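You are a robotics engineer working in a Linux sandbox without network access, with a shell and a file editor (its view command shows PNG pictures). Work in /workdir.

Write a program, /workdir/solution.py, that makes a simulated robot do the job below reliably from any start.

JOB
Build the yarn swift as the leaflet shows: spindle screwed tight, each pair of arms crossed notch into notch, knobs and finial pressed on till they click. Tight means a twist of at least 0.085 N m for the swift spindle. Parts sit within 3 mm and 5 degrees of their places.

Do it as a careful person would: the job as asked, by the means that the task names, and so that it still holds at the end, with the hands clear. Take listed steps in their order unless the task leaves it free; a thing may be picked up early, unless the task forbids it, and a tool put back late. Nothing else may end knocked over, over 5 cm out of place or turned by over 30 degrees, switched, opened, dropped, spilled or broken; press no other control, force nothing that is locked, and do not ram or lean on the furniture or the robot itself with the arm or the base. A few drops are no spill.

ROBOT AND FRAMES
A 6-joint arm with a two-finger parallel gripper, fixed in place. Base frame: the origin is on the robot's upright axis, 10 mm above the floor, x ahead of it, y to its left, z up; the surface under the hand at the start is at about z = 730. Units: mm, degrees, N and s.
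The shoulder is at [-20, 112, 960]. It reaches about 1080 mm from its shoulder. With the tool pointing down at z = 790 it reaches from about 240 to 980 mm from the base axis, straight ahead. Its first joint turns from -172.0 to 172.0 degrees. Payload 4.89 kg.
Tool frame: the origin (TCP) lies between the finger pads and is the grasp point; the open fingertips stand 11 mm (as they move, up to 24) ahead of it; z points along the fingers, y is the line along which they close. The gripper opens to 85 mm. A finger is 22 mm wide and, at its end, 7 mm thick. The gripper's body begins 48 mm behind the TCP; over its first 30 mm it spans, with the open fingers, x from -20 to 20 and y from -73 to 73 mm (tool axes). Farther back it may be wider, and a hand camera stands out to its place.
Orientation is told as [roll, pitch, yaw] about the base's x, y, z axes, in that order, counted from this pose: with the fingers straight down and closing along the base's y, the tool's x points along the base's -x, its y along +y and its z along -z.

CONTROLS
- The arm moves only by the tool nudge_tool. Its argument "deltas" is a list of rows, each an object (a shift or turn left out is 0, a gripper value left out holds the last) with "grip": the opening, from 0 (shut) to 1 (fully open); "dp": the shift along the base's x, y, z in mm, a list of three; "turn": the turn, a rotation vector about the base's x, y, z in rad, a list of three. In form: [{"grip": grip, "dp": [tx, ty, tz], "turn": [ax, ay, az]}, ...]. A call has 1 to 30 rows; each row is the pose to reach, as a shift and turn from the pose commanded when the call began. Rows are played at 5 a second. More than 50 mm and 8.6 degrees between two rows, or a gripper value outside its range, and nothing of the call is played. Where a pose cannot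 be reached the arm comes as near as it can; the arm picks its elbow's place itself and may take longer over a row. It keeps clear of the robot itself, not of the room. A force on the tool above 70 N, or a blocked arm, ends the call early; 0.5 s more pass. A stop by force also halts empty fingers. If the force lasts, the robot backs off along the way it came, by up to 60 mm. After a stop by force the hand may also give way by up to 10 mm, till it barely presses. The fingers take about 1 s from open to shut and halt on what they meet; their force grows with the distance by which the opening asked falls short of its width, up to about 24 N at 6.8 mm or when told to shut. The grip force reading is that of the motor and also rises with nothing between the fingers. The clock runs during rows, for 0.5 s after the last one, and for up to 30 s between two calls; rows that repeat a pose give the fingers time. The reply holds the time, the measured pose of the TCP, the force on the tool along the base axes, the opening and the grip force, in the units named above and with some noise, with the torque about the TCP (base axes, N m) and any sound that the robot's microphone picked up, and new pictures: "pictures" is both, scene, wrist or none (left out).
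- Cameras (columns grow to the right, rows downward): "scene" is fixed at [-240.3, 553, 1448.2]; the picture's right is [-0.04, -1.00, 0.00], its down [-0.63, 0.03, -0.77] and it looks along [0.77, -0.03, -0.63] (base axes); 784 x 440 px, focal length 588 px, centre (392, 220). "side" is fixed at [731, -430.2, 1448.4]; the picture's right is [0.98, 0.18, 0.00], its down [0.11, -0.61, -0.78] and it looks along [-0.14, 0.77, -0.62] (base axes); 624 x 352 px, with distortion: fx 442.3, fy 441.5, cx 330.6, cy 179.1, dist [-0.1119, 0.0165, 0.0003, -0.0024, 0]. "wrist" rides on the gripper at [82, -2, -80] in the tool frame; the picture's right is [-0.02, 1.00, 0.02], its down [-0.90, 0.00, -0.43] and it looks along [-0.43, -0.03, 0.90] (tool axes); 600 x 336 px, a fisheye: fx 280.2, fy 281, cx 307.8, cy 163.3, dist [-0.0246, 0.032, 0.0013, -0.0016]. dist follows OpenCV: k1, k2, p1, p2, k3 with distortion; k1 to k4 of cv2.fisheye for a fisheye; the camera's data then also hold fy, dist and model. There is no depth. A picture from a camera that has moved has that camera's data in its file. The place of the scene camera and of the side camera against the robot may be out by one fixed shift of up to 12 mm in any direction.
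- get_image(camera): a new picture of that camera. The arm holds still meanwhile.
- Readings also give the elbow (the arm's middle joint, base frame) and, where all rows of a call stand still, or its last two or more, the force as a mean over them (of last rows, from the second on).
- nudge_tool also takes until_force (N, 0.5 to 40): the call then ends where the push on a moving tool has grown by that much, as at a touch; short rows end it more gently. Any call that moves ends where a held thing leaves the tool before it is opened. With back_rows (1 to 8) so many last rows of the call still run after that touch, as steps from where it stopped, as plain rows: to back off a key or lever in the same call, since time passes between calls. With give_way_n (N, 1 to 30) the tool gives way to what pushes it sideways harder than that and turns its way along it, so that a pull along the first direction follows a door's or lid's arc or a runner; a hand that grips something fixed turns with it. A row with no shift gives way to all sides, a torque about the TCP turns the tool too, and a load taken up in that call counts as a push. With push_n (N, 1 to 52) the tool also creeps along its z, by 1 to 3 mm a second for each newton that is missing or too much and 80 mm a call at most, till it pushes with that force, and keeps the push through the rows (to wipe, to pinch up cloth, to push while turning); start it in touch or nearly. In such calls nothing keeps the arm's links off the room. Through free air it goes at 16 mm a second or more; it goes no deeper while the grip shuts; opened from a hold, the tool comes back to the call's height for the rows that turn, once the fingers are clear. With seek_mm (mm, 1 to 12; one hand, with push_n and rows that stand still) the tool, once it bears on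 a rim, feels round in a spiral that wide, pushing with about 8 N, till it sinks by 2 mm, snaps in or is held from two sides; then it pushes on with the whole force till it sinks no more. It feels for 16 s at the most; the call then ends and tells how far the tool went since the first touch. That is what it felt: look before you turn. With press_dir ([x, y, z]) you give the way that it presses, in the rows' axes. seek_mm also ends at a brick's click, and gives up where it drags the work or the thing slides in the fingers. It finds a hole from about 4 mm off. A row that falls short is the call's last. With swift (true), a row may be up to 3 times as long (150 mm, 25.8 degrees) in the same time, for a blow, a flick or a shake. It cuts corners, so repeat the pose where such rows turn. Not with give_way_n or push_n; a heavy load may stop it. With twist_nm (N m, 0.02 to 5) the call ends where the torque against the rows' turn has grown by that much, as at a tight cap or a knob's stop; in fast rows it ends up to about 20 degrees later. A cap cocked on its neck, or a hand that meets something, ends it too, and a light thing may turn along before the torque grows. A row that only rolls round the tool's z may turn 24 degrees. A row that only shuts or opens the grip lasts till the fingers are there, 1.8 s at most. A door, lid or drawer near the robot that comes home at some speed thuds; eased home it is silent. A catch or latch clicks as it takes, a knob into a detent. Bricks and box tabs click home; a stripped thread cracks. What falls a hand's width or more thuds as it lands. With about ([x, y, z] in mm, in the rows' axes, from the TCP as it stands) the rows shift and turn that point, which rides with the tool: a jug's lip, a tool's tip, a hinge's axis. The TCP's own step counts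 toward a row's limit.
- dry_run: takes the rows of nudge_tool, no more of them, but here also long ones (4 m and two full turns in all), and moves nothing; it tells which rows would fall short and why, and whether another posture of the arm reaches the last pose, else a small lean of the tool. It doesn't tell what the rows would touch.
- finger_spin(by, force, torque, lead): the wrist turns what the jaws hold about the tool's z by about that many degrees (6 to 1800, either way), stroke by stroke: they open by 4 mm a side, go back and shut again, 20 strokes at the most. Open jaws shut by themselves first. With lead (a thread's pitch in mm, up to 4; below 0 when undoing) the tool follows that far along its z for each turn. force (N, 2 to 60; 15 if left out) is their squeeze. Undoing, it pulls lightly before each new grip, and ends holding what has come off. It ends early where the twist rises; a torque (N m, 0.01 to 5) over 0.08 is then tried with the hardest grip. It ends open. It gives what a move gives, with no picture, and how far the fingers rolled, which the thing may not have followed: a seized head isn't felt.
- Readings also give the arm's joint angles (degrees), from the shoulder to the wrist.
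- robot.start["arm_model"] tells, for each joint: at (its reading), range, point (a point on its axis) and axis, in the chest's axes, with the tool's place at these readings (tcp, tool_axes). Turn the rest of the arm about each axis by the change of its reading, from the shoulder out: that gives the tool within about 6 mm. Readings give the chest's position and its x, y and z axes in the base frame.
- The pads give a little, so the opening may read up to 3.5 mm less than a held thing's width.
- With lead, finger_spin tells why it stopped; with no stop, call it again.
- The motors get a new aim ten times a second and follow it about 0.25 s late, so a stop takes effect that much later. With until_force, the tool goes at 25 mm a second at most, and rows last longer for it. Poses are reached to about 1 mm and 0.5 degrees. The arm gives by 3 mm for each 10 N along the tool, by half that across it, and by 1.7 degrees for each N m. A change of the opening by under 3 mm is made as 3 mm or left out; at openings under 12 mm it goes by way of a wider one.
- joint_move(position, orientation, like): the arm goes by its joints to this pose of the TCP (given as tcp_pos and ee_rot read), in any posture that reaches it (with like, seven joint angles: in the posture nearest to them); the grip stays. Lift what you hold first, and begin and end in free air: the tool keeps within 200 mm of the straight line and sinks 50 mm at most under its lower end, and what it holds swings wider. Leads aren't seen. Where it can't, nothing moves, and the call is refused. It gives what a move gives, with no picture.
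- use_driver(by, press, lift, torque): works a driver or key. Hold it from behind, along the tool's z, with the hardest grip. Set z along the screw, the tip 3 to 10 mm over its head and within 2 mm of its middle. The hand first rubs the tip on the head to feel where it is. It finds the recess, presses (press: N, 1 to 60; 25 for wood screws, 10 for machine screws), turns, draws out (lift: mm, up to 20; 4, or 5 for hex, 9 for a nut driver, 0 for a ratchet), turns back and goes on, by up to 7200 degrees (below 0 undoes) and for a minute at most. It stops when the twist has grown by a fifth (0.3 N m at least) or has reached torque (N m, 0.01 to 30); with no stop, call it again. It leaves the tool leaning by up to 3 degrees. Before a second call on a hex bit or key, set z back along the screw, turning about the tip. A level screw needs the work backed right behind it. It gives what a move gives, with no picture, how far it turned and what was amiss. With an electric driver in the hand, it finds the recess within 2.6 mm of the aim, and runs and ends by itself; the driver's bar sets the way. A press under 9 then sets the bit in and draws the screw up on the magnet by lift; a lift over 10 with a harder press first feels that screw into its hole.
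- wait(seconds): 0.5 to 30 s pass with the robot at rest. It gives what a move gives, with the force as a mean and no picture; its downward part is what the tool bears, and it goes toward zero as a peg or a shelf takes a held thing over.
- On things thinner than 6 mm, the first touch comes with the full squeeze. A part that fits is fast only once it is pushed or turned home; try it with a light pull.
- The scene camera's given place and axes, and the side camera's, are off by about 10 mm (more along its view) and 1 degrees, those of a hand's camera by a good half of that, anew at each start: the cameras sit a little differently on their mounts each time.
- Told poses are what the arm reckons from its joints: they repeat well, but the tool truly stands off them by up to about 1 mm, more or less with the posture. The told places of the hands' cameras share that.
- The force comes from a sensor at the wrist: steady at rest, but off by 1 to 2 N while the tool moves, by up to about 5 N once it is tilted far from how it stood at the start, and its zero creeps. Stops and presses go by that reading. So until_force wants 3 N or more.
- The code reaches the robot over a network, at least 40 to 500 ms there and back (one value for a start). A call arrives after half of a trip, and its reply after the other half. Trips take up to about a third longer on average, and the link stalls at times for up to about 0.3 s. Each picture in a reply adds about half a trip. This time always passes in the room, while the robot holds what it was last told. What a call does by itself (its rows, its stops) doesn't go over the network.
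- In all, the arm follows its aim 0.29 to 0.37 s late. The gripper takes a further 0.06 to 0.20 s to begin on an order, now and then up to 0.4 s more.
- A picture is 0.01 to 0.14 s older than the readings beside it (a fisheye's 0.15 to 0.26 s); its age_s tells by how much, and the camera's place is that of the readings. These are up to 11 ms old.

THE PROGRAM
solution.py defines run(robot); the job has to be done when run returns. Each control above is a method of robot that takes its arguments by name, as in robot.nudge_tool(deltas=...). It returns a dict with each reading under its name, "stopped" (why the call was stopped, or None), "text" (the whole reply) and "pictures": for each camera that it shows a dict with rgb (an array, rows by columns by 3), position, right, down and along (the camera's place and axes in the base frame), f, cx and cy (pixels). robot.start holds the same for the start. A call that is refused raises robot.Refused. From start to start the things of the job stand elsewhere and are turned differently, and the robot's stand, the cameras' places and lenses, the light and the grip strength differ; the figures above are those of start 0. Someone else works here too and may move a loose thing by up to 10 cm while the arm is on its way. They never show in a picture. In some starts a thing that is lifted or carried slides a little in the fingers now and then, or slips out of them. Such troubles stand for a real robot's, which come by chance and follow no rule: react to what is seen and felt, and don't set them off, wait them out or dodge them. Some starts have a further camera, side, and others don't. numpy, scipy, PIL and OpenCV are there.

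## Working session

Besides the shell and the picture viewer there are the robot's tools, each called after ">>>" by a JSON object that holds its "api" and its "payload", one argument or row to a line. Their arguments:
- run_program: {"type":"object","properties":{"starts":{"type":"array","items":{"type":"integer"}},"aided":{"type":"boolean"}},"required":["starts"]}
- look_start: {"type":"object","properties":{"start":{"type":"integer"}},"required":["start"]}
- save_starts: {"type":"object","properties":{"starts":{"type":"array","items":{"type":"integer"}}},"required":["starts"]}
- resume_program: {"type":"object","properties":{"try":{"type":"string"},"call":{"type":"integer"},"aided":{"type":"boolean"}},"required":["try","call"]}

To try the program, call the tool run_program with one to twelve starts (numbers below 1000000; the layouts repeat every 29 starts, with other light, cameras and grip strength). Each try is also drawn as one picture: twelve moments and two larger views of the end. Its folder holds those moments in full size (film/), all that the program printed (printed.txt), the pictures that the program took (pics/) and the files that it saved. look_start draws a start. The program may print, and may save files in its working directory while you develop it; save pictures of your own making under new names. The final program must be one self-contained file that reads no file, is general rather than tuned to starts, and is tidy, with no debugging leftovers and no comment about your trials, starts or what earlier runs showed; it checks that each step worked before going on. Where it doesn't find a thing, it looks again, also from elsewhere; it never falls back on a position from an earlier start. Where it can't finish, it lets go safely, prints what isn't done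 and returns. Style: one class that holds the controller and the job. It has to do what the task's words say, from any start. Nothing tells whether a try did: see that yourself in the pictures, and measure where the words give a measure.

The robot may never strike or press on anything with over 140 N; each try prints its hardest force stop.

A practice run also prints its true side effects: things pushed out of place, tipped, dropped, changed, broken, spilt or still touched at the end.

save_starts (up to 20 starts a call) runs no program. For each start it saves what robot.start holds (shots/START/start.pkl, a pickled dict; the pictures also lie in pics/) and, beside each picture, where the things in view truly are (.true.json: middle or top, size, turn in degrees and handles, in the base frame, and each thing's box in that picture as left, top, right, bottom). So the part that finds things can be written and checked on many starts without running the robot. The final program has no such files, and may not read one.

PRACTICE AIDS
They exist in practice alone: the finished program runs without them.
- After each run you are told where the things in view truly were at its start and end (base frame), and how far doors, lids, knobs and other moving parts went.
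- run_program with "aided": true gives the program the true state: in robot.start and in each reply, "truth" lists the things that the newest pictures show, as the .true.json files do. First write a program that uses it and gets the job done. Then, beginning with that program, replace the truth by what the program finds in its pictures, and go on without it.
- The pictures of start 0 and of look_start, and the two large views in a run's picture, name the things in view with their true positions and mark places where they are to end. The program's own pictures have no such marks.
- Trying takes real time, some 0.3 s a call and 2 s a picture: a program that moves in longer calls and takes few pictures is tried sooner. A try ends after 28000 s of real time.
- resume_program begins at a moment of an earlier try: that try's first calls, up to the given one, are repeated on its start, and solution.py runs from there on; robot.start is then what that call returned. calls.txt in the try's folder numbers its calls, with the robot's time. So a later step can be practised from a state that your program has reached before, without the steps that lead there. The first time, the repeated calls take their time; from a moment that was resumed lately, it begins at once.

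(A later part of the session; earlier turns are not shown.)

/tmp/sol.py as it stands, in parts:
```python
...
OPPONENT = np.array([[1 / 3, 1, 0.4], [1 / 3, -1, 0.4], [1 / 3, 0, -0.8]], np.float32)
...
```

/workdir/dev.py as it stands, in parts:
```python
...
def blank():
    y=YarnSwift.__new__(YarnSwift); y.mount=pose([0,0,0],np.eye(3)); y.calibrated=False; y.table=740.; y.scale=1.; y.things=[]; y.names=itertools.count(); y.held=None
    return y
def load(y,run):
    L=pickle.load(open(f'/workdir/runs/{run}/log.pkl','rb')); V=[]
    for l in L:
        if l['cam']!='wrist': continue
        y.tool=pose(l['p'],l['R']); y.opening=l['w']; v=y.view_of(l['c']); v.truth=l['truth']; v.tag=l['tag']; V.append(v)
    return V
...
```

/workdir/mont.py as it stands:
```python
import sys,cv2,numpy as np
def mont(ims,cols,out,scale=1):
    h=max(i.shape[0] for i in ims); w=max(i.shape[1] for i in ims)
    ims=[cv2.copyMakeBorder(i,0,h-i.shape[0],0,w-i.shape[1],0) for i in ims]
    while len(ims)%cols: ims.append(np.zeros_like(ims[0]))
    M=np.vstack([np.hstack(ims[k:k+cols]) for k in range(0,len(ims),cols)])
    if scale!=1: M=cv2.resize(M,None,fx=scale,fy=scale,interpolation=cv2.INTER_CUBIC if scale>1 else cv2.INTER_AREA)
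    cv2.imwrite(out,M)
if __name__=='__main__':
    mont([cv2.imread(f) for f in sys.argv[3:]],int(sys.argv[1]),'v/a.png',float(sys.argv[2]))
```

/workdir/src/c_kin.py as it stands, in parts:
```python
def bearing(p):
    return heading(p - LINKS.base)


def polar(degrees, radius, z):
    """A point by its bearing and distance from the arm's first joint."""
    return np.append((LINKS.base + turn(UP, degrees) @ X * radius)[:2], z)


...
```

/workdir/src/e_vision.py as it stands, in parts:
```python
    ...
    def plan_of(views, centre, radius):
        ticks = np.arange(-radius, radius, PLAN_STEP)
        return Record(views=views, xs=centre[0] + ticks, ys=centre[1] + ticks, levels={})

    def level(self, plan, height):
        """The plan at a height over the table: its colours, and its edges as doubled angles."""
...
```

```bash
cd /workdir && cat src/a_head.py src/b_shapes.py src/c_kin.py
```

```text
"""Builds the yarn swift from the parts that lie on the table.

Lengths are in mm, forces in N, and angles in degrees unless they belong to a rotation vector.
"""
import itertools
from functools import lru_cache
from types import SimpleNamespace as Record

import cv2
import numpy as np
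from scipy import fft, ndimage
from scipy.spatial.transform import Rotation

X, Y, UP = np.eye(3)
TOOL_DOWN = np.diag([-1.0, 1.0, -1.0])

# Round parts at scale 1, as (radius, height) from the underside round to the top.
PROFILES = {
    "foot": [(0, 0), (79.6, 0), (79.6, 21), (58, 32), (4, 33), (4, 45.5), (3, 46.7), (0, 46.7)],
    "spindle": [(0, 15), (4.2, 15), (4.2, 0), (18.6, 0), (18.6, 14), (15.6, 14), (15.6, 30),
                (6.9, 30), (6.9, 195.5), (4.2, 200.4), (0, 200.4)],
    "ring": [(7.6, 0), (24.9, 0), (24.9, 8), (7.6, 8)],
    "collar": [(7.6, 0), (16.9, 0), (16.9, 12), (7.6, 12)],
    "sleeve": [(7.7, 0), (13.4, 0), (13.4, 100), (7.7, 100)],
    "stave": [(0, 0), (2.5, 0), (4.4, 4), (4.4, 15), (7.4, 15), (7.4, 115), (4.4, 115),
              (4.4, 140), (2.2, 145.3), (0, 145.3)],
    "knob": [(0, 14), (5, 14), (5, 0), (9.3, 0), (9.3, 16), (5, 21), (0, 21)],
    "finial": [(0, 14), (7, 14), (7, 0), (14, 0), (14, 21), (3, 38), (0, 38)],
}
ARM = Record(half=139.6, side=13.9, high=18.0, notch=15.0, bore=7.7, hole=5.0, reach=121.8)
RACK = Record(half=114.6, side=25.0, high=19.8, pitch=60.0)
LEAFLET = Record(half=222.0, side=158.0, high=1.0, lean=60.0)
BOXES = {"arm": ARM, "rack": RACK, "leaflet": LEAFLET}

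# The ways a thing can rest on the table, as a turn from its upright pose; the usual ones first.
RESTS = {
    "foot": [(X, 0)],
    "rack": [(X, 0)],
    "arm": [(X, 0), (X, 180), (X, 90)],
    "spindle": [(Y, 93.8), (X, 0)],
    "sleeve": [(X, 0), (Y, 90)],
    "stave": [(Y, 90)],
    "ring": [(X, 0)],
    "collar": [(X, 0)],
    "knob": [(X, 0), (Y, 90), (X, 180)],
    "finial": [(Y, 90), (X, 0)],
}
COUNTS = {kind: 4 if kind in ("arm", "stave", "knob") else 1 for kind in RESTS}

# How far a fit may stray from its first guess: three shifts and three turns.
FLAT = (20, 20, 0.5, 0.2, 0.2, 20)
LOOSE = (20, 20, 8, 10, 10, 20)

# Brightness and two colour differences from red, green and blue.
OPPONENT = np.array([[1 / 3, 1, 0.4], [1 / 3, -1, 0.4], [1 / 3, 0, -0.8]], np.float32)

# The arm: where its first joint stands, and the lengths of its links.
LINKS = Record(base=np.array([60.0, 0.0, 960.0]), upper=425.0, fore=392.0,
               aside=134.0, wrist=100.0, hand=242.0)
FULL_OPENING = 85.0
PLAN_STEP = 2.0


def unit(v):
    return v / np.maximum(np.linalg.norm(v, axis=-1, keepdims=True), 1e-9)


def turn(axis, degrees):
    return cv2.Rodrigues(np.asarray(axis, float) * np.radians(degrees))[0]


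def twist(vector):
    return cv2.Rodrigues(np.array(vector, float))[0]


def twist_of(matrix):
    return Rotation.from_matrix(matrix).as_rotvec()


def swing(a, b):
    """The smallest rotation that takes the direction a to the direction b."""
    axis = np.cross(a, b)
    return twist(unit(axis) * np.arctan2(np.linalg.norm(axis), a @ b))


def angle(a, b):
    return np.degrees(np.arctan2(np.linalg.norm(np.cross(a, b)), a @ b))


def heading(v):
    return np.degrees(np.arctan2(v[1], v[0]))


def wrap(degrees, period=360.0):
    return (degrees + period / 2) % period - period / 2


def apart(a, b):
    return np.linalg.norm((np.asarray(a)[..., :2] - np.asarray(b)[..., :2]), axis=-1)


def pose(p, R):
    return Record(p=np.array(p, float), R=R)


def compose(a, b):
    return pose(a.p + a.R @ b.p, a.R @ b.R)


def inverse(a):
    return pose(-a.R.T @ a.p, a.R.T)


def shifted(a, step):
    return pose(a.p + step, a.R)


def moved(thing, to):
    """A copy of a thing at another pose."""
    return Record(**{**vars(thing), "p": to.p, "R": to.R})


def spun(thing, rotation, pivot):
    """A copy of a thing or a pose, turned about a point."""
    return moved(thing, pose(pivot + rotation @ (thing.p - pivot), rotation @ thing.R))


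def world(thing, points):
    return thing.p + thing.scale * np.asarray(points) @ thing.R.T


def local(thing, points):
    return (points - thing.p) @ thing.R / thing.scale


def middle(thing):
    return world(thing, bounds(thing.kind).mean(0))


def extent(thing):
    """The radius of a ball round the thing."""
    return thing.scale * np.linalg.norm(np.ptp(bounds(thing.kind), axis=0)) / 2


def lowest(thing):
    return world(thing, creases(thing.kind)[0])[:, 2].min()


@lru_cache(None)
def bounds(kind):
    if kind in PROFILES:
        radius, high = np.max(PROFILES[kind], axis=0)
        return np.array([[-radius, -radius, 0], [radius, radius, high]], float)
    box = BOXES[kind]
    return np.array([[-box.half, -box.side, 0], [box.half, box.side, box.high]])


@lru_cache(None)
def section(kind):
    """Signed distance to a round part's profile, four cells to the mm, with 4 mm of border."""
    radius, _, high = bounds(kind)[1]
    solid = np.zeros((int(4 * high) + 33, int(4 * radius) + 17), np.uint8)
    cv2.fillPoly(solid, [np.round(4 * (np.array(PROFILES[kind]) + [0, 4])).astype(np.int32)], 1)
    return (ndimage.distance_transform_edt(1 - solid) - ndimage.distance_transform_edt(solid)) / 4


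def box_distance(points, low, high):
    over = np.maximum(low - points, points - high)
    return np.linalg.norm(np.maximum(over, 0), axis=-1) + np.minimum(over.max(axis=-1), 0)


def inside(kind, points, depth):
    """Which points, given in the part's own frame, lie that deep in its material."""
    x, y, z = np.abs(points[..., 0]), points[..., 1], points[..., 2]
    if kind in PROFILES:
        field = section(kind)
        rows = np.clip(4 * z + 16.5, 0, field.shape[0] - 1).astype(int)
        cols = np.minimum(4 * np.hypot(x, y) + 0.5, field.shape[1] - 1).astype(int)
        return field[rows, cols] < -depth
    half, side, high = bounds(kind)[1] - depth
    solid = (x < half) & (np.abs(y) < side) & (z < high) & (z > depth)
    if kind == "arm":
        solid &= (x > ARM.notch + depth) | (z < ARM.high / 2 - depth)
        solid &= np.hypot(x, y) > ARM.bore + depth
        solid &= np.hypot(x - ARM.reach, y) > ARM.hole + depth
    return solid


@lru_cache(None)
def creases(kind):
    """Points on a part's sharp edges, with the edge's direction and its two faces' normals."""
    found = []

    def circle(centre, radius, first, second):
        around = np.linspace(0, 2 * np.pi, int(12 + 1.2 * radius), endpoint=False)
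        out = np.c_[np.cos(around), np.sin(around), 0 * around]
        found.append([centre + radius * out, np.cross(UP, out),
                      first[0] * out + first[1] * UP, second[0] * out + second[1] * UP])

    def line(a, b, first, second):
        count = 3 + int(np.linalg.norm(b - a) / 7)
        points = a + np.outer((np.arange(count) + 0.5) / count, b - a)
        found.append([points] + [np.tile(v, (count, 1)) for v in (unit(b - a), first, second)])

    def corners(polygon):
        polygon = np.array(polygon, float)
        ahead = np.roll(polygon, -1, axis=0)
        normals = unit(ahead - polygon)[:, ::-1] * [1, -1]
        return zip(polygon, ahead, np.roll(normals, 1, axis=0), normals)

    if kind in PROFILES:
        for (radius, high), _, before, after in corners(PROFILES[kind]):
            if radius > 0:
                circle(high * UP, radius, before, after)
        return np.concatenate(found, axis=1)
    half, side, high = bounds(kind)[1]
    polygon = [(-half, high), (-half, 0), (half, 0), (half, high)]
    if kind == "arm":
        polygon += [(ARM.notch, high), (ARM.notch, high / 2),
                    (-ARM.notch, high / 2), (-ARM.notch, high)]
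        for x, radius, top in ((0, ARM.bore, high / 2), (ARM.reach, ARM.hole, high),
                               (-ARM.reach, ARM.hole, high)):
            circle(x * X, radius, (-1, 0), (0, -1))
            circle(x * X + top * UP, radius, (-1, 0), (0, 1))
    for corner in corners(polygon):
        a, b, before, after = (v[0] * X + v[1] * UP for v in corner)
        line(a - side * Y, a + side * Y, before, after)
        for way in (Y, -Y):
            line(a + side * way, b + side * way, after, way)
    return np.concatenate(found, axis=1)


def contour(kind, eye):
    """Edges that face an eye in the part's frame: points, directions, and outward normals.

    The normal is zero where the part lies on both sides of the edge.
    """
    points, along, first, second = creases(kind)
    sight = unit(eye - points)
    a, b = (first * sight).sum(1), (second * sight).sum(1)
    rim = a * b < 0
    fold = (np.minimum(a, b) > 0.2) & ((first * second).sum(1) < 0.5)
    keep = rim | fold
    found = [[points[keep], along[keep], (unit(first + second) * rim[:, None])[keep]]]
    profile = np.array(PROFILES.get(kind, []), float)
    for (r0, h0), (r1, h1) in zip(profile[:-1], profile[1:]):
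        if h1 <= h0:
            continue
        cosine = (r0 + (r1 - r0) * (eye[2] - h0) / (h1 - h0)) / max(np.hypot(*eye[:2]), 1e-6)
        if abs(cosine) >= 1:
            continue
        count = 1 + int(min((h1 - h0) / 1.7, 8 + (h1 - h0) / 8))
        share = (np.arange(count) + 0.5) / count
        for way in (1, -1):
            around = np.arctan2(eye[1], eye[0]) + way * np.arccos(cosine)
            out = np.array([np.cos(around), np.sin(around), 0])
            run = (r1 - r0) * out + (h1 - h0) * UP
            found.append([r0 * out + h0 * UP + np.outer(share, run), np.tile(unit(run), (count, 1)),
                          np.tile(unit((h1 - h0) * out - (r1 - r0) * UP), (count, 1))])
    return np.concatenate(found, axis=1)


def screened(kind, points, eye):
    """Which points the part hides from the eye, all in the part's frame."""
    low, high = bounds(kind)
    ray = eye - points + 1e-9
    a, b = (low - points) / ray, (high - points) / ray
    enter = np.maximum(np.minimum(a, b).max(1), 0)
    leave = np.minimum(np.maximum(a, b).min(1), 1)
    hit = enter < leave
    if hit.any():
        steps = enter[hit, None] + (leave - enter)[hit, None] * np.linspace(0.02, 0.98, 25) ** 1.5
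        marched = points[hit, None] + steps[..., None] * ray[hit, None]
        hit[hit] = inside(kind, marched, 0.45).any(1)
    return hit


@lru_cache(None)
def skin(kind):
    """Points spread over a part's surface."""
    if kind in BOXES:
        low, high = bounds(kind)
        step = {"arm": 7, "rack": 10, "leaflet": 14}[kind]
        axes = [np.linspace(a, b, int((b - a) / step) + 2) for a, b in zip(low, high)]
        points = np.stack(np.meshgrid(*axes), -1).reshape(-1, 3)
        outer = (np.abs(points) == high).any(1)
        return points[outer]
    rings = []
    profile = np.array(PROFILES[kind], float)
    step = 9 if kind == "foot" else 5
    for a, b in zip(profile[:-1], profile[1:]):
        for radius, high in np.linspace(a, b, int(np.linalg.norm(b - a) / 9) + 2):
            around = np.linspace(0, 2 * np.pi, int(2 * np.pi * radius / step) + 3, endpoint=False)
            rings.append(np.c_[radius * np.cos(around), radius * np.sin(around), high + 0 * around])
    return np.unique(np.concatenate(rings).round(2), axis=0)


def bearing(p):
    return heading(p - LINKS.base)


def polar(degrees, radius, z):
    """A point by its bearing and distance from the arm's first joint."""
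    return np.append((LINKS.base + turn(UP, degrees) @ X * radius)[:2], z)


def tool_axes(yaw, pitch=0.0, roll=0.0):
    """The tool's axes; the camera trails the yaw, and a pitch over 0 swings it upward."""
    return turn(UP, yaw) @ turn(X, roll) @ turn(Y, pitch) @ TOOL_DOWN


def posture(tool):
    """The elbow-up posture of the arm for a tool pose, or None if there is none."""
    z = tool.R[:, 2]
    centre = tool.p - LINKS.hand * z
    radius = apart(centre, LINKS.base)
    if radius < 270:
        return None
    pan = bearing(centre) - np.degrees(np.arcsin(LINKS.aside / radius))
    ahead, aside, _ = turn(UP, pan).T
    if abs(z @ aside) > 0.9:
        return None
    link = unit(np.cross(z, aside))
    knee = centre - LINKS.wrist * link
    wrist = knee - LINKS.aside * aside
    out, up = (wrist - LINKS.base) @ ahead, wrist[2] - LINKS.base[2]
    cosine = (out ** 2 + up ** 2 - LINKS.upper ** 2 - LINKS.fore ** 2) / (2 * LINKS.upper * LINKS.fore)
    roll = np.degrees(np.arctan2(link @ tool.R[:, 1], aside @ tool.R[:, 1] / np.sqrt(1 - (z @ aside) ** 2)))
    if not -0.8 < cosine < 0.975 or out < 150 or abs(roll) > 168 or abs(pan) > 165:
        return None
    bend = np.arccos(cosine)
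    lift = np.arctan2(out, up) - np.arctan2(LINKS.fore * np.sin(bend), LINKS.upper + LINKS.fore * cosine)
    elbow = LINKS.base + LINKS.upper * (np.sin(lift) * ahead + np.cos(lift) * UP)
    limbs = [(tool.p - 125 * z, centre - 25 * z, 42), (centre, knee - 25 * link, 47),
             (knee, wrist - 20 * aside, 50), (wrist, elbow, 50)]
    return Record(pan=pan, roll=roll, bend=np.degrees(bend), limbs=limbs)


def fingertip(opening):
    """How far the fingertips stand ahead of the TCP."""
    return np.interp(opening, [0, 20, 40, 50, 60, 73, 85], [24.1, 24.1, 22.5, 21.1, 19.0, 15.6, 11.0])


def hand_boxes(opening):
    """Boxes in the tool's frame that cover the hand's half at y > 0; the finger comes first."""
    y, z = opening / 2, fingertip(opening)
    return np.array([
        [(-11, y, z - 38), (11, y + 7.5, z)],
        [(-9, y, z - 42), (9, y + 14, z - 8)],
        [(-15, y, z - 60), (15, y + 28, z - 36)],
        [(-19, min(y, 12), z - 80), (19, min(y + 48, 75), z - 50)],
        [(-20, -1, -100), (20, min(62 + y / 2.5, 75), -47)],
        [(-53, -1, -125), (70, 28, -82)],
        [(60, -1, -118), (106, 22, -68)],
    ], float)


def project(view, points):
    """Pixels of points in a fisheye picture."""
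    q = (points - view.p) @ view.R
    off = np.hypot(q[..., 0], q[..., 1]) + 1e-9
    theta = np.arctan2(off, q[..., 2])
    square = np.minimum(theta, 1.3) ** 2
    k, lens = view.lens["dist"], view.lens
    stretch = theta * (1 + square * (k[0] + square * (k[1] + square * (k[2] + square * k[3])))) / off
    return np.stack([lens["cx"] + lens["f"] * stretch * q[..., 0],
                     lens["cy"] + lens["fy"] * stretch * q[..., 1]], -1)


def sample(image, pixels):
    flat = pixels.ndim == 2
    values = cv2.remap(image, np.float32(pixels[None] if flat else pixels), None, cv2.INTER_LINEAR)
    return values[0] if flat else values
```

```bash
cd /workdir && cat src/e_vision.py dev.py t2.py base.py
```

```text
    # Seeing: outlines of the known shapes are laid over the hand camera's pictures.

    def snap(self):
        return self.view_of(self.robot.get_image(camera="wrist")["pictures"]["wrist"])

    def view_of(self, picture):
        axes = np.c_[picture["right"], picture["down"], picture["along"]]
        view = Record(lens=picture, tool=self.tool, opening=self.opening,
                      told=pose(picture["position"], Rotation.from_matrix(axes).as_matrix()),
                      image=picture["rgb"].astype(np.float32) @ OPPONENT)
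        self.mount_camera(view)
        return view

    def mount_camera(self, view):
        """Gives a view the camera's corrected pose and the mask of pixels free of the hand."""
        camera = compose(view.told, self.mount)
        view.p, view.R = camera.p, camera.R
        rows, cols = view.image.shape[:2]
        free = np.zeros((rows, cols), np.uint8)
        cv2.circle(free, (cols // 2, rows // 2), int(0.46 * cols), 1, -1)
        for box, side in itertools.product(hand_boxes(view.opening)[:5], (1, -1)):
            corners = np.array(list(itertools.product(*box.T))) * [1, side, 1]
            pixels = project(view, view.tool.p + corners @ view.tool.R.T)
            cv2.fillConvexPoly(free, cv2.convexHull(np.int32(pixels.round())), 0)
        border = np.ones((7, 7) if self.calibrated else (31, 31), np.uint8)
        view.free = np.float32(cv2.erode(free, border))
        view.free[[0, 1, 2, -3, -2, -1]] = 0

    @staticmethod
    def nearest_views(thing, views, count=4):
        points = world(thing, creases(thing.kind)[0][::5])
        showing = [v for v in views if sample(v.free, project(v, points)).mean() > 0.3]
        return sorted(showing, key=lambda v: np.linalg.norm(v.p - middle(thing)))[:count]

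    @staticmethod
    def outline(thing, view, others):
        """The points of a thing's contour that a view can show, in the thing's frame."""
        eye = local(thing, view.p)
        points, along, outward = contour(thing.kind, eye)
        places = world(thing, points)
        shown = ~screened(thing.kind, points, eye)
        whole = shown.sum()
        shown &= sample(view.free, project(view, places)) > 0.99
        sight = middle(thing) - view.p
        for other in others:
            offset = middle(other) - view.p
            miss = offset - sight * np.clip(offset @ sight / (sight @ sight), 0, 1)
            if shown.any() and np.linalg.norm(miss) < extent(other) + extent(thing):
                shown[shown] = ~screened(other.kind, local(other, places[shown]), local(other, view.p))
        return Record(points=points[shown], along=along[shown], outward=outward[shown],
                      share=shown.sum() / max(whole, 1))

    @staticmethod
    def edges(thing, view, outline, reach):
        """For each outline point, the offset in pixels to the picture's edge and its strength."""
        places = world(thing, outline.points)
        pixels = project(view, places)
        slopes = np.stack([project(view, places + 0.1 * e) - pixels for e in np.eye(3)], 1) * 10
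        tangent = unit(np.einsum("ni,nij->nj", outline.along @ thing.R.T, slopes))
        normal = tangent[:, ::-1] * [1, -1]
        steps = np.arange(-reach - 1.5, reach + 1.6, 0.5)
        across = pixels[:, None] + steps[:, None] * normal[:, None]
        left, right = (sample(view.image, across + way * tangent[:, None]) for way in (-0.75, 0.75))
        line = (left + right) / 2
        light = line[:, 2:-2, 0].mean(1, keepdims=True) + 30
        rise = np.linalg.norm(line[:, 4:] + line[:, 3:-1] - line[:, 1:-3] - line[:, :-4], axis=2) / 2 / light
        skew = np.linalg.norm(left - right, axis=2)[:, 2:-2] / light
        steps = steps[2:-2]
        merit = np.maximum(rise - 0.7 * skew, 0)
        merit[:, 1:-1] *= (rise[:, 1:-1] >= rise[:, 2:]) & (rise[:, 1:-1] > rise[:, :-2])
        merit[:, [0, -1]] = 0
        best = np.clip((np.sqrt(merit) * np.exp(-0.5 * (steps / reach) ** 2)).argmax(1), 1, len(steps) - 2)
        each = np.arange(len(best))
        before, peak, after = (rise[each, best + k] for k in (-1, 0, 1))
        fine = np.clip((before - after) / np.minimum(before - 2 * peak + after, -1e-9), -1, 1)
        return Record(places=places, offset=steps[best] + fine / 4,
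                      strength=np.clip((merit[each, best] - 0.02) / 0.08, 0, 1),
                      slope=np.einsum("nij,nj->ni", slopes, normal))

    def others(self, thing):
        return [t for t in self.things if t.name != thing.name]

    def outlines(self, thing, views):
        others = self.others(thing)
        pairs = [(view, self.outline(thing, view, others)) for view in views]
        return [(view, outline) for view, outline in pairs if len(outline.points) >= 6]

    def fit(self, guess, views, reaches, give=FLAT, frame=np.eye(3)):
        """A copy of a thing, moved till its outline lies on the pictures' edges."""
        thing = guess
        stray = np.zeros(6)
        basis = np.kron(np.eye(2), frame)
        stiffness = basis @ np.diag(np.r_[give[:3], np.radians(give[3:])] ** -2.0) @ basis.T
        for count, reach in enumerate(reaches):
            if count % 3 == 0:
                outlines = self.outlines(thing, views)
            normal, pull, pivot = stiffness.copy(), -stiffness @ stray, middle(thing)
            for view, outline in outlines:
                found = self.edges(thing, view, outline, reach)
                slope = np.c_[found.slope, np.cross(found.places - pivot, found.slope)]
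                weight = 0.2 * found.strength / (1 + (found.offset / (0.3 * reach)) ** 2)
                normal += slope.T @ (slope * weight[:, None])
                pull += slope.T @ (weight * found.offset)
            step = np.linalg.solve(normal, pull)
            stray += step
            thing = spun(thing, twist(step[3:]), pivot)
            thing.p += step[:3]
        return self.rate(thing, views)

    def rate(self, thing, views):
        """A copy of a thing with its score, the share of its outline that lies on edges."""
        proof = [np.zeros(4)]
        for view, outline in self.outlines(thing, views):
            found = self.edges(thing, view, outline, 2)
            slack = np.maximum(0.9, 0.6 * np.linalg.norm(found.slope, axis=1))
            proof.append(found.strength * np.exp(-(found.offset / slack) ** 2))
        proof = np.concatenate(proof)
        thing = moved(thing, thing)
        thing.score, thing.shown = proof.mean(), len(proof) - 4
        return thing

    def colour(self, thing, views):
        """A thing's red, green and blue, taken just within its outline."""
        values = [np.zeros((1, 3))]
        for view, outline in self.outlines(thing, views):
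            within = (outline.points - 3.5 * outline.outward)[outline.outward.any(1)]
            if len(within):
                values.append(sample(view.lens["rgb"], project(view, world(thing, within))))
        return np.median(np.concatenate(values), axis=0) + 1.0

    def calibrate(self, things, views, reaches):
        """Fits the camera's mount, the table's height and the parts' scale with the things' poses."""
        size = 8 + 6 * len(things)
        for reach in reaches:
            gives = [np.r_[4, 4, 4, np.radians([0.6] * 3), 0.1, 20]]
            for thing in things:
                give = LOOSE if thing.kind in ("spindle", "finial") else (20, 20, 0.02, 0.01, 0.01, 20)
                gives.append(np.r_[give[:3], np.radians(give[3:])])
            normal, pull = np.diag(np.concatenate(gives) ** -2.0), np.zeros(size)
            pull[:6] = -normal[:6, :6] @ np.r_[self.mount.p, twist_of(self.mount.R)]
            anchors = [np.append(middle(thing)[:2], self.table) for thing in things]
            for k, (thing, anchor) in enumerate(zip(things, anchors)):
                index = np.r_[0:8, 8 + 6 * k:14 + 6 * k]
                near = [v for v in views if np.linalg.norm(v.p - anchor) < 470]
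                for view, outline in self.outlines(thing, near):
                    found = self.edges(thing, view, outline, reach)
                    g, lever = found.slope, found.places - anchor
                    slope = np.c_[-g @ view.R, -np.cross(found.places - view.p, g) @ view.R,
                                  (lever * g).sum(1), g[:, 2], g, np.cross(lever, g)]
                    weight = 0.2 * found.strength / (1 + (found.offset / (0.3 * reach)) ** 2)
                    normal[np.ix_(index, index)] += slope.T @ (slope * weight[:, None])
                    pull[index] += slope.T @ (weight * found.offset)
            step = np.linalg.solve(normal, pull)
            self.mount = compose(self.mount, pose(step[:3], twist(step[3:6])))
            self.scale *= 1 + step[6]
            self.table += step[7]
            for thing, anchor, own in zip(things, anchors, step[8:].reshape(-1, 6)):
                thing.p = anchor + (1 + step[6]) * twist(own[3:]) @ (thing.p - anchor) + own[:3] + step[7] * UP
                thing.R, thing.scale = twist(own[3:]) @ thing.R, self.scale
            for view in views:
                self.mount_camera(view)

    # Finding: the pictures are drawn as a plan of the table and searched for each shape.

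    def resting(self, kind, rest, yaw, place):
        """A thing that rests on the table with its middle over a place."""
        thing = Record(kind=kind, name=next(self.names), scale=self.scale, built=False,
                       p=np.zeros(3), R=turn(UP, yaw) @ turn(*rest))
        thing.p = np.append(place[:2] - middle(thing)[:2], self.table - lowest(thing))
        return thing

    @staticmethod
    def plan_of(views, centre, radius):
        ticks = np.arange(-radius, radius, PLAN_STEP)
        return Record(views=views, xs=centre[0] + ticks, ys=centre[1] + ticks, levels={})

    def level(self, plan, height):
        """The plan at a height over the table: its colours, and its edges as doubled angles."""
        height = 6 * round(height / 6)
        if height not in plan.levels:
            shape = len(plan.xs), len(plan.ys)
            edges, colours = np.zeros(shape, np.complex64), np.zeros(shape + (3,), np.float32)
            total = np.full(shape, 1e-3, np.float32)
            for view in plan.views:
                rows = np.flatnonzero(np.abs(plan.xs - view.p[0]) < 440)
                cols = np.flatnonzero(np.abs(plan.ys - view.p[1]) < 440)
                if min(len(rows), len(cols)) < 3:
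                    continue
                window = slice(rows[0], rows[-1] + 1), slice(cols[0], cols[-1] + 1)
                points = np.stack(np.broadcast_arrays(plan.xs[rows, None], plan.ys[cols], self.table + height), -1)
                pixels = project(view, points)
                seamless = cv2.morphologyEx(view.lens["rgb"], cv2.MORPH_CLOSE, np.ones((3, 3), np.uint8))
                seen = sample(cv2.GaussianBlur(np.float32(seamless), (0, 0), 0.6) @ OPPONENT, pixels)
                rise = cv2.Sobel(seen, -1, 0, 1) + 1j * cv2.Sobel(seen, -1, 1, 0)
                doubled = (rise * rise).sum(2) / (4 * (seen[..., 0] + 30)) ** 2
                steep = (view.p[2] - self.table - height) / np.linalg.norm(points - view.p, axis=-1)
                weight = (sample(view.free, pixels) > 0.99) * np.float32(np.maximum(steep, 0)) ** 10
                edges[window] += weight * doubled / (np.abs(doubled) + 0.08 ** 2)
                colours[window] += weight[..., None] * seen
                total[window] += weight
            plan.levels[height] = Record(edges=edges / total, colours=colours / total[..., None])
        return plan.levels[height]

    def unclaimed(self, plan):
        """The cells of a plan that no known thing covers."""
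        free = np.ones((len(plan.xs), len(plan.ys)), np.uint8)
        for thing in self.things:
            if lowest(thing) < self.table + 25:
                points = world(thing, skin(thing.kind))
                if thing.kind == "leaflet":
                    points = np.r_[points, points + 500 * thing.R[:, 1]]
                cells = (points[:, 1::-1] - [plan.ys[0], plan.xs[0]]) / PLAN_STEP
                cv2.fillConvexPoly(free, cv2.convexHull(np.int32(cells.round())), 0)
        return cv2.erode(free, np.ones((3, 3), np.uint8))

    @staticmethod
    def matches(plan, field, points, values, yaws, order, count):
        """The best (match, yaw, place) of a pattern of points in a plan's field.

        The pattern's values turn along with it, by the given multiple of its yaw.
        """
        shape = [fft.next_fast_len(n + int(np.abs(points).max() / PLAN_STEP)) for n in field.shape]
        spectrum = fft.fft2(np.complex64(field), shape)
        best, best_yaw = np.full(field.shape, -np.inf), np.zeros(field.shape)
        for yaw in yaws:
            cells = np.round(-points @ turn(UP, yaw)[:2, :2].T / PLAN_STEP).astype(int)
            pattern = np.zeros(shape, np.complex64)
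            np.add.at(pattern, tuple(cells.T), np.conj(values * np.exp(1j * order * np.radians(yaw))))
            match = fft.ifft2(spectrum * fft.fft2(pattern)).real[:field.shape[0], :field.shape[1]]
            best_yaw[match > best] = yaw
            best = np.maximum(best, match)
        peaks = np.argwhere(best == ndimage.maximum_filter(best, 9))
        peaks = peaks[np.argsort(-best[tuple(peaks.T)])[:count]]
        return [(best[i, j] / len(points), best_yaw[i, j], np.array([plan.xs[i], plan.ys[j]])) for i, j in peaks]

    def guesses(self, plan, kind, rest, count):
        """Likely poses of a thing that rests in the given way."""
        model = self.resting(kind, rest, 0, np.zeros(2))
        eye = local(model, np.array([0.1, 0.1, 2500]))
        points, along, _ = contour(kind, eye)
        shown = ~screened(kind, points, eye)
        points, along = world(model, points[shown]), along[shown] @ model.R.T
        height = np.median(points[:, 2])
        level = np.abs(points[:, 2] - height) < 12
        points, along = points[level], along[level]
        field = self.level(plan, height - self.table).edges * self.unclaimed(plan)
        span = 180 if kind in ("arm", "rack", "sleeve") else 360
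        upright = kind in PROFILES and abs(model.R[2, 2]) > 0.9
        yaws = [0] if upright else np.arange(0, span, min(20, 380 / extent(model)))
        field = ndimage.gaussian_filter(field, 1.0 if extent(model) > 60 else 0.4)
        values = (along[:, 1] - 1j * along[:, 0]) ** 2
        found = self.matches(plan, field, points[:, :2], values, yaws, 2, count)
        return [self.resting(kind, rest, yaw, place) for match, yaw, place in found if match > 0.08]
import glob,pickle,time,sys
from mont import mont
def source():
    parts=[open(f).read() for f in sorted(glob.glob('/workdir/src/[a-z]_*.py'))]
    if not glob.glob('/workdir/src/d_*'): parts.insert(3,'\nclass YarnSwift:\n')
    return ''.join(parts)
open('/tmp/sol.py','w').write(source())
exec(compile(source(),'/tmp/sol.py','exec'))
def blank():
    y=YarnSwift.__new__(YarnSwift); y.mount=pose([0,0,0],np.eye(3)); y.calibrated=False; y.table=740.; y.scale=1.; y.things=[]; y.names=itertools.count(); y.held=None
    return y
def load(y,run):
    L=pickle.load(open(f'/workdir/runs/{run}/log.pkl','rb')); V=[]
    for l in L:
        if l['cam']!='wrist': continue
        y.tool=pose(l['p'],l['R']); y.opening=l['w']; v=y.view_of(l['c']); v.truth=l['truth']; v.tag=l['tag']; V.append(v)
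    return V
def draw(y,v,things,k=2):
    im=cv2.resize(v.lens['rgb'][:,:,::-1].copy(),None,fx=k,fy=k,interpolation=cv2.INTER_CUBIC)
    for t in things:
        o=y.outline(t,v,y.others(t))
        for u in project(v,world(t,o.points))*k+(k-1)/2: cv2.circle(im,(int(round(u[0])),int(round(u[1]))),1 if k>1 else 0,(0,255,0),-1)
    cs,_=cv2.findContours(np.uint8(v.free),cv2.RETR_LIST,cv2.CHAIN_APPROX_NONE); cv2.drawContours(im,[np.int32(c*k) for c in cs],-1,(255,0,0),1)
    return im
from dev import *
for st in map(int,sys.argv[1:]):
    y=blank(); V=load(y,f'009_start{st}'); t0=time.time()
    c=polar(bearing(V[2].tool.p),680,0); plan=y.plan_of(V,c,700)
    C=[]
    for s in (0.92,0.97,1.02,1.07):
        y.scale=s
        C+=[y.fit(g,y.nearest_views(g,V),(8,6,4,3,2),(20,20,20,.1,.1,1)) for g in y.guesses(plan,'foot',(X,0),2)]
    f=max(C,key=lambda t:t.score); y.scale=f.scale; y.table=f.p[2]; y.things=[f]
    y.calibrate([f],V,(5,4,3,2,2))
    print('==',st,round(y.scale,3),round(y.table,1),f.p.round(1),y.mount.p.round(1),round(y.rate(f,y.nearest_views(f,V)).score,2),y.colour(f,V),[(t['centre'],t['size'][0],t['foot_top_z'][0]) for t in (V[0].truth or [])[:1]],round(time.time()-t0))
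    plan=y.plan_of(V,c,700)
    for kind in ('rack','arm','spindle','sleeve','ring','collar','knob','finial'):
        t0=time.time(); G=y.guesses(plan,kind,RESTS[kind][0],COUNTS[kind]+2+(kind=='arm')*4); t1=time.time()
        F=[y.fit(g,y.nearest_views(g,V),(5,4,3,2,2)) for g in G]
        print(kind,[round(float(t.score),2) for t in F],y.colour(F[0],y.nearest_views(F[0],V)),round(t1-t0,1),round(time.time()-t1,1))
        y.things+=F[:COUNTS[kind]]
import numpy as np, cv2, pickle
from scipy.spatial.transform import Rotation as Rot
DOWN=np.diag([-1.,1.,-1.]); UP=np.array([0,0,1.])
def rz(d): return Rot.from_euler('z',d,degrees=True).as_matrix()
def ry(d): return Rot.from_euler('y',d,degrees=True).as_matrix()
def rx(d): return Rot.from_euler('x',d,degrees=True).as_matrix()
def bearing(p): return np.degrees(np.arctan2(p[1],p[0]-60))
def polar(b,r,z): return np.array([60+r*np.cos(np.radians(b)),r*np.sin(np.radians(b)),z])
def wrap(a): return (a+180)%360-180
def ori(yaw,pitch=0,roll=0): return rz(yaw)@rx(roll)@ry(pitch)@DOWN
def split(R):
    z=R[:,2]; ax=np.cross(-UP,z); n=np.linalg.norm(ax)
    sw=ax/max(n,1e-9)*np.arctan2(n,-z[2])
    M=Rot.from_rotvec(-sw).as_matrix()@R@DOWN
    return sw,np.degrees(np.arctan2(M[1,0],M[0,0]))
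class B:
    def __init__(s,robot):
        s.r=robot; s.take(robot.start); s.sync(); s.n=0; s.log=[]; s.g=None
    def take(s,o):
        s.o=o; s.p=np.array(o['tcp_pos'],float); s.R=Rot.from_euler('xyz',o['ee_rot'],degrees=True).as_matrix()@DOWN
        return o
    def sync(s): s.cp=s.p.copy(); s.cR=s.R.copy()
    def say(s,o,tag=''):
        print(tag,' | '.join(l for l in o['text'].split('\n') if not l.startswith(('chest','elbow','joint'))))
    def go(s,p,R=None,grip=None,step=45,ang=7,hold=0,show=False,arc=False,**kw):
        p=np.array(p,float); R=s.cR if R is None else R
        s0,y0=split(s.cR); s1,y1=split(R); b0=bearing(s.cp)-12; b1=bearing(p)-12
        y0=b0+wrap(y0-b0); y1=b1+wrap(y1-b1)
        n=max(1,int(np.ceil(max(np.linalg.norm(p-s.cp)/step*(1.2 if arc else 1),(abs(y1-y0)+np.degrees(np.linalg.norm(s1-s0)))/ang))))
        r0=np.hypot(s.cp[0]-60,s.cp[1]); r1=np.hypot(p[0]-60,p[1])
        path=[]
        for t in np.arange(1,n+1)/n:
            q=polar(b0+12+(b1-b0)*t,r0+(r1-r0)*t,s.cp[2]+(p[2]-s.cp[2])*t) if arc else s.cp+(p-s.cp)*t
            path.append((q,Rot.from_rotvec(s0+(s1-s0)*t).as_matrix()@rz(y0+(y1-y0)*t)@DOWN))
        path+=[path[-1]]*hold
        for k in range(0,len(path),30):
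            rows=[{'dp':[float(v) for v in q-s.cp],'turn':[float(v) for v in Rot.from_matrix(M@s.cR.T).as_rotvec()]} for q,M in path[k:k+30]]
            if grip is not None:
                for r in rows: r['grip']=grip/85
            o=s.take(s.r.nudge_tool(deltas=rows,**kw))
            if show or o['stopped']: s.say(o,show)
            if o['stopped']: s.sync(); return o
            s.cp,s.cR=path[k:k+30][-1]
        return o
    def by(s,d,**kw): return s.go(s.cp+np.array(d,float),**kw)
    def grip(s,g,show=False): return s.go(s.cp,grip=g,show=show)
    def pic(s,tag='',cam='wrist'):
        o=s.r.get_image(camera=cam); c=o['pictures'][cam]
        s.log.append(dict(c=c,p=s.p,R=s.R,truth=o.get('truth'),tag=tag,cam=cam,w=s.o['width'],q=s.o['joint angles'])); s.truth=o.get('truth')
        return c
    def over(s,p,R=None,z=1040,**kw):
        if s.cp[2]<z-1: s.go([s.cp[0],s.cp[1],z])
        s.go([p[0],p[1],z],R,arc=True); return s.go(p,R,**kw)
    def campose(s,t,dist,yaw,lean):
        R=ori(yaw,25-lean); d=R@np.array([-0.5,0,0.866])
        return np.array(t)-d*dist-R@np.array([80,0,-77.]),R
    def save(s): pickle.dump(s.log,open('log.pkl','wb'))
    def wait(s,tag='wait',t=0.5):
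        s.say(s.take(s.r.wait(seconds=t)),tag); return s.o
    def aim(s,pt,target,R=None,tol=0.25):
        R=s.cR if R is None else R; pt=np.array(pt,float)
        s.go(target-R@pt,R,hold=1)
        for k in range(4):
            e=target-(s.p+s.R@pt)
            if np.linalg.norm(e[:2])<tol: break
            s.by(e*[1,1,0],hold=1)
        print('aim',k,e.round(2),np.degrees(Rot.from_matrix(s.R@R.T).as_rotvec()).round(2))
    def local(s,P): return s.R.T@(np.array(P)-s.p)
    def at(s,pt): return (s.p+s.R@pt).round(2)
    def tr(s,name):
        print('TRUE',[(t['centre'],t['yaw'],t['tilt']) for t in s.truth if name in t['name']])
S=1.012
FOOT=np.array([618.3,410.8,730])
```

View /workdir/start0/pics/000_scene.png

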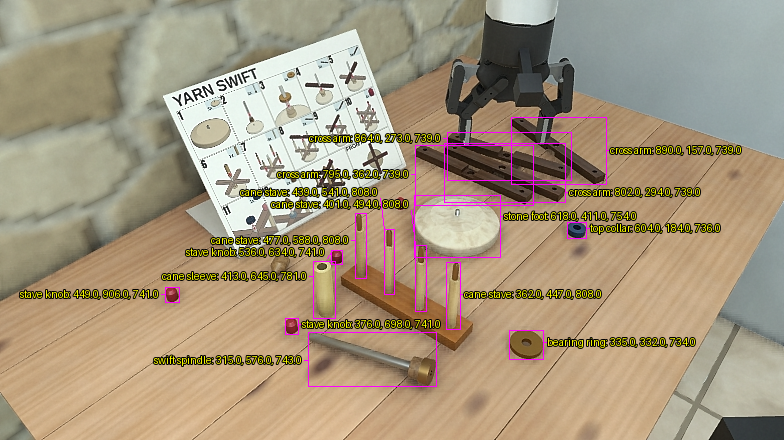

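```bash
cd /workdir && ls runs shots shots/1 shots/1/pics runs/009_start1 | head -120; cat solution.py | tail -30; cat mont.py t1.py
```

```text
runs:
003_start0
004_start0
005_start0
006_start0
007_start0
008_start0
009_start1
009_start10
009_start13
009_start14
009_start16
009_start18
009_start19
009_start2
009_start22
009_start3
009_start5
009_start6

runs/009_start1:
calls.txt
film
film.png
log.pkl
pics
printed.txt
solution.py

shots:
0
1
10
11
12
13
14
15
16
17
18
19
2
20
21
22
23
24
25
26
27
28
3
4
5
6
7
8
9

shots/1:
pics
start.pkl

shots/1/pics:
000_scene.json
000_scene.png
000_side.json
000_side.png
000_wrist.json
000_wrist.png
        if s.cp[2]<z-1: s.go([s.cp[0],s.cp[1],z])
        s.go([p[0],p[1],z],R,arc=True); return s.go(p,R,**kw)
    def campose(s,t,dist,yaw,lean):
        R=ori(yaw,25-lean); d=R@np.array([-0.5,0,0.866])
        return np.array(t)-d*dist-R@np.array([80,0,-77.]),R
    def save(s): pickle.dump(s.log,open('log.pkl','wb'))
    def wait(s,tag='wait',t=0.5):
        s.say(s.take(s.r.wait(seconds=t)),tag); return s.o
    def aim(s,pt,target,R=None,tol=0.25):
        R=s.cR if R is None else R; pt=np.array(pt,float)
        s.go(target-R@pt,R,hold=1)
        for k in range(4):
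            e=target-(s.p+s.R@pt)
            if np.linalg.norm(e[:2])<tol: break
            s.by(e*[1,1,0],hold=1)
        print('aim',k,e.round(2),np.degrees(Rot.from_matrix(s.R@R.T).as_rotvec()).round(2))
    def local(s,P): return s.R.T@(np.array(P)-s.p)
    def at(s,pt): return (s.p+s.R@pt).round(2)
    def tr(s,name):
        print('TRUE',[(t['centre'],t['yaw'],t['tilt']) for t in s.truth if name in t['name']])
S=1.012
FOOT=np.array([618.3,410.8,730])
def run(robot):
    b=B(robot)
    c=robot.start['pictures']['scene']; m=c['position']+c['along']*(738-c['position'][2])/c['along'][2]; b0=bearing(m)
    way=1 if bearing(b.p)<b0 else -1
    for r,offs in ((470,(-40,-20,0,20,40)),(630,(42,28,14,0,-14,-28,-42)),(790,(-39,-26,-13,0,13,26,39))):
        for o in offs:
            b.go(polar(b0+way*o,r,1030),ori(b0+way*o,12 if r<700 else 0),arc=True,hold=1,step=35); b.pic('survey')
    b.save()
import sys,cv2,numpy as np
def mont(ims,cols,out,scale=1):
    h=max(i.shape[0] for i in ims); w=max(i.shape[1] for i in ims)
    ims=[cv2.copyMakeBorder(i,0,h-i.shape[0],0,w-i.shape[1],0) for i in ims]
    while len(ims)%cols: ims.append(np.zeros_like(ims[0]))
    M=np.vstack([np.hstack(ims[k:k+cols]) for k in range(0,len(ims),cols)])
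    if scale!=1: M=cv2.resize(M,None,fx=scale,fy=scale,interpolation=cv2.INTER_CUBIC if scale>1 else cv2.INTER_AREA)
    cv2.imwrite(out,M)
if __name__=='__main__':
    mont([cv2.imread(f) for f in sys.argv[3:]],int(sys.argv[1]),'v/a.png',float(sys.argv[2]))
from fitdev import *
from mont import mont
ims=[]
for st,z in ((1,740),(3,743),(5,748),(13,740),(16,750),(19,740)):
    L=pickle.load(open(f'runs/009_start{st}/log.pkl','rb')); V=[mkview(l['c']) for l in L]
    b0=heading(L[2]['p']-60*X); R=turn(UP,b0)
    a,b=np.mgrid[1250:200:-2.,750:-750:-2.]
    P=np.stack([a,b,0*a+z+8],-1)@R.T+60*X
    acc=0;ws=1e-9
    for v in V:
        setmount(v,np.zeros(6)); uv=project(v,P)
        ok=(uv[...,0]>50)&(uv[...,0]<550)&(uv[...,1]>3)&(uv[...,1]<200)
        w=ok*((v.p[2]-z)/np.linalg.norm(P-v.p,axis=-1))**30*1e6
        acc=acc+sample(v.img,uv)*w[...,None]; ws=ws+w
    ims.append((acc/ws[...,None]).astype('uint8')[:,:,::-1].copy())
mont(ims,2,'v/a.png')
```

```bash
cd /workdir && cat > t3.py <<'E'
from dev import *
ims=[]
for st in map(int,sys.argv[1:]):
    y=blank(); V=load(y,f'009_start{st}')
    c=polar(bearing(V[2].tool.p),720,0); plan=y.plan_of(V,c,720)
    L=y.level(plan,0)
    ims.append(np.clip(L.colours@np.linalg.inv(OPPONENT),0,255).astype('uint8')[::-1,::-1,::-1].copy())
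mont(ims,3,'v/a.png',0.7)
E
python3 t3.py 1 3 5 13 16 19
```

```text
(no output)
```

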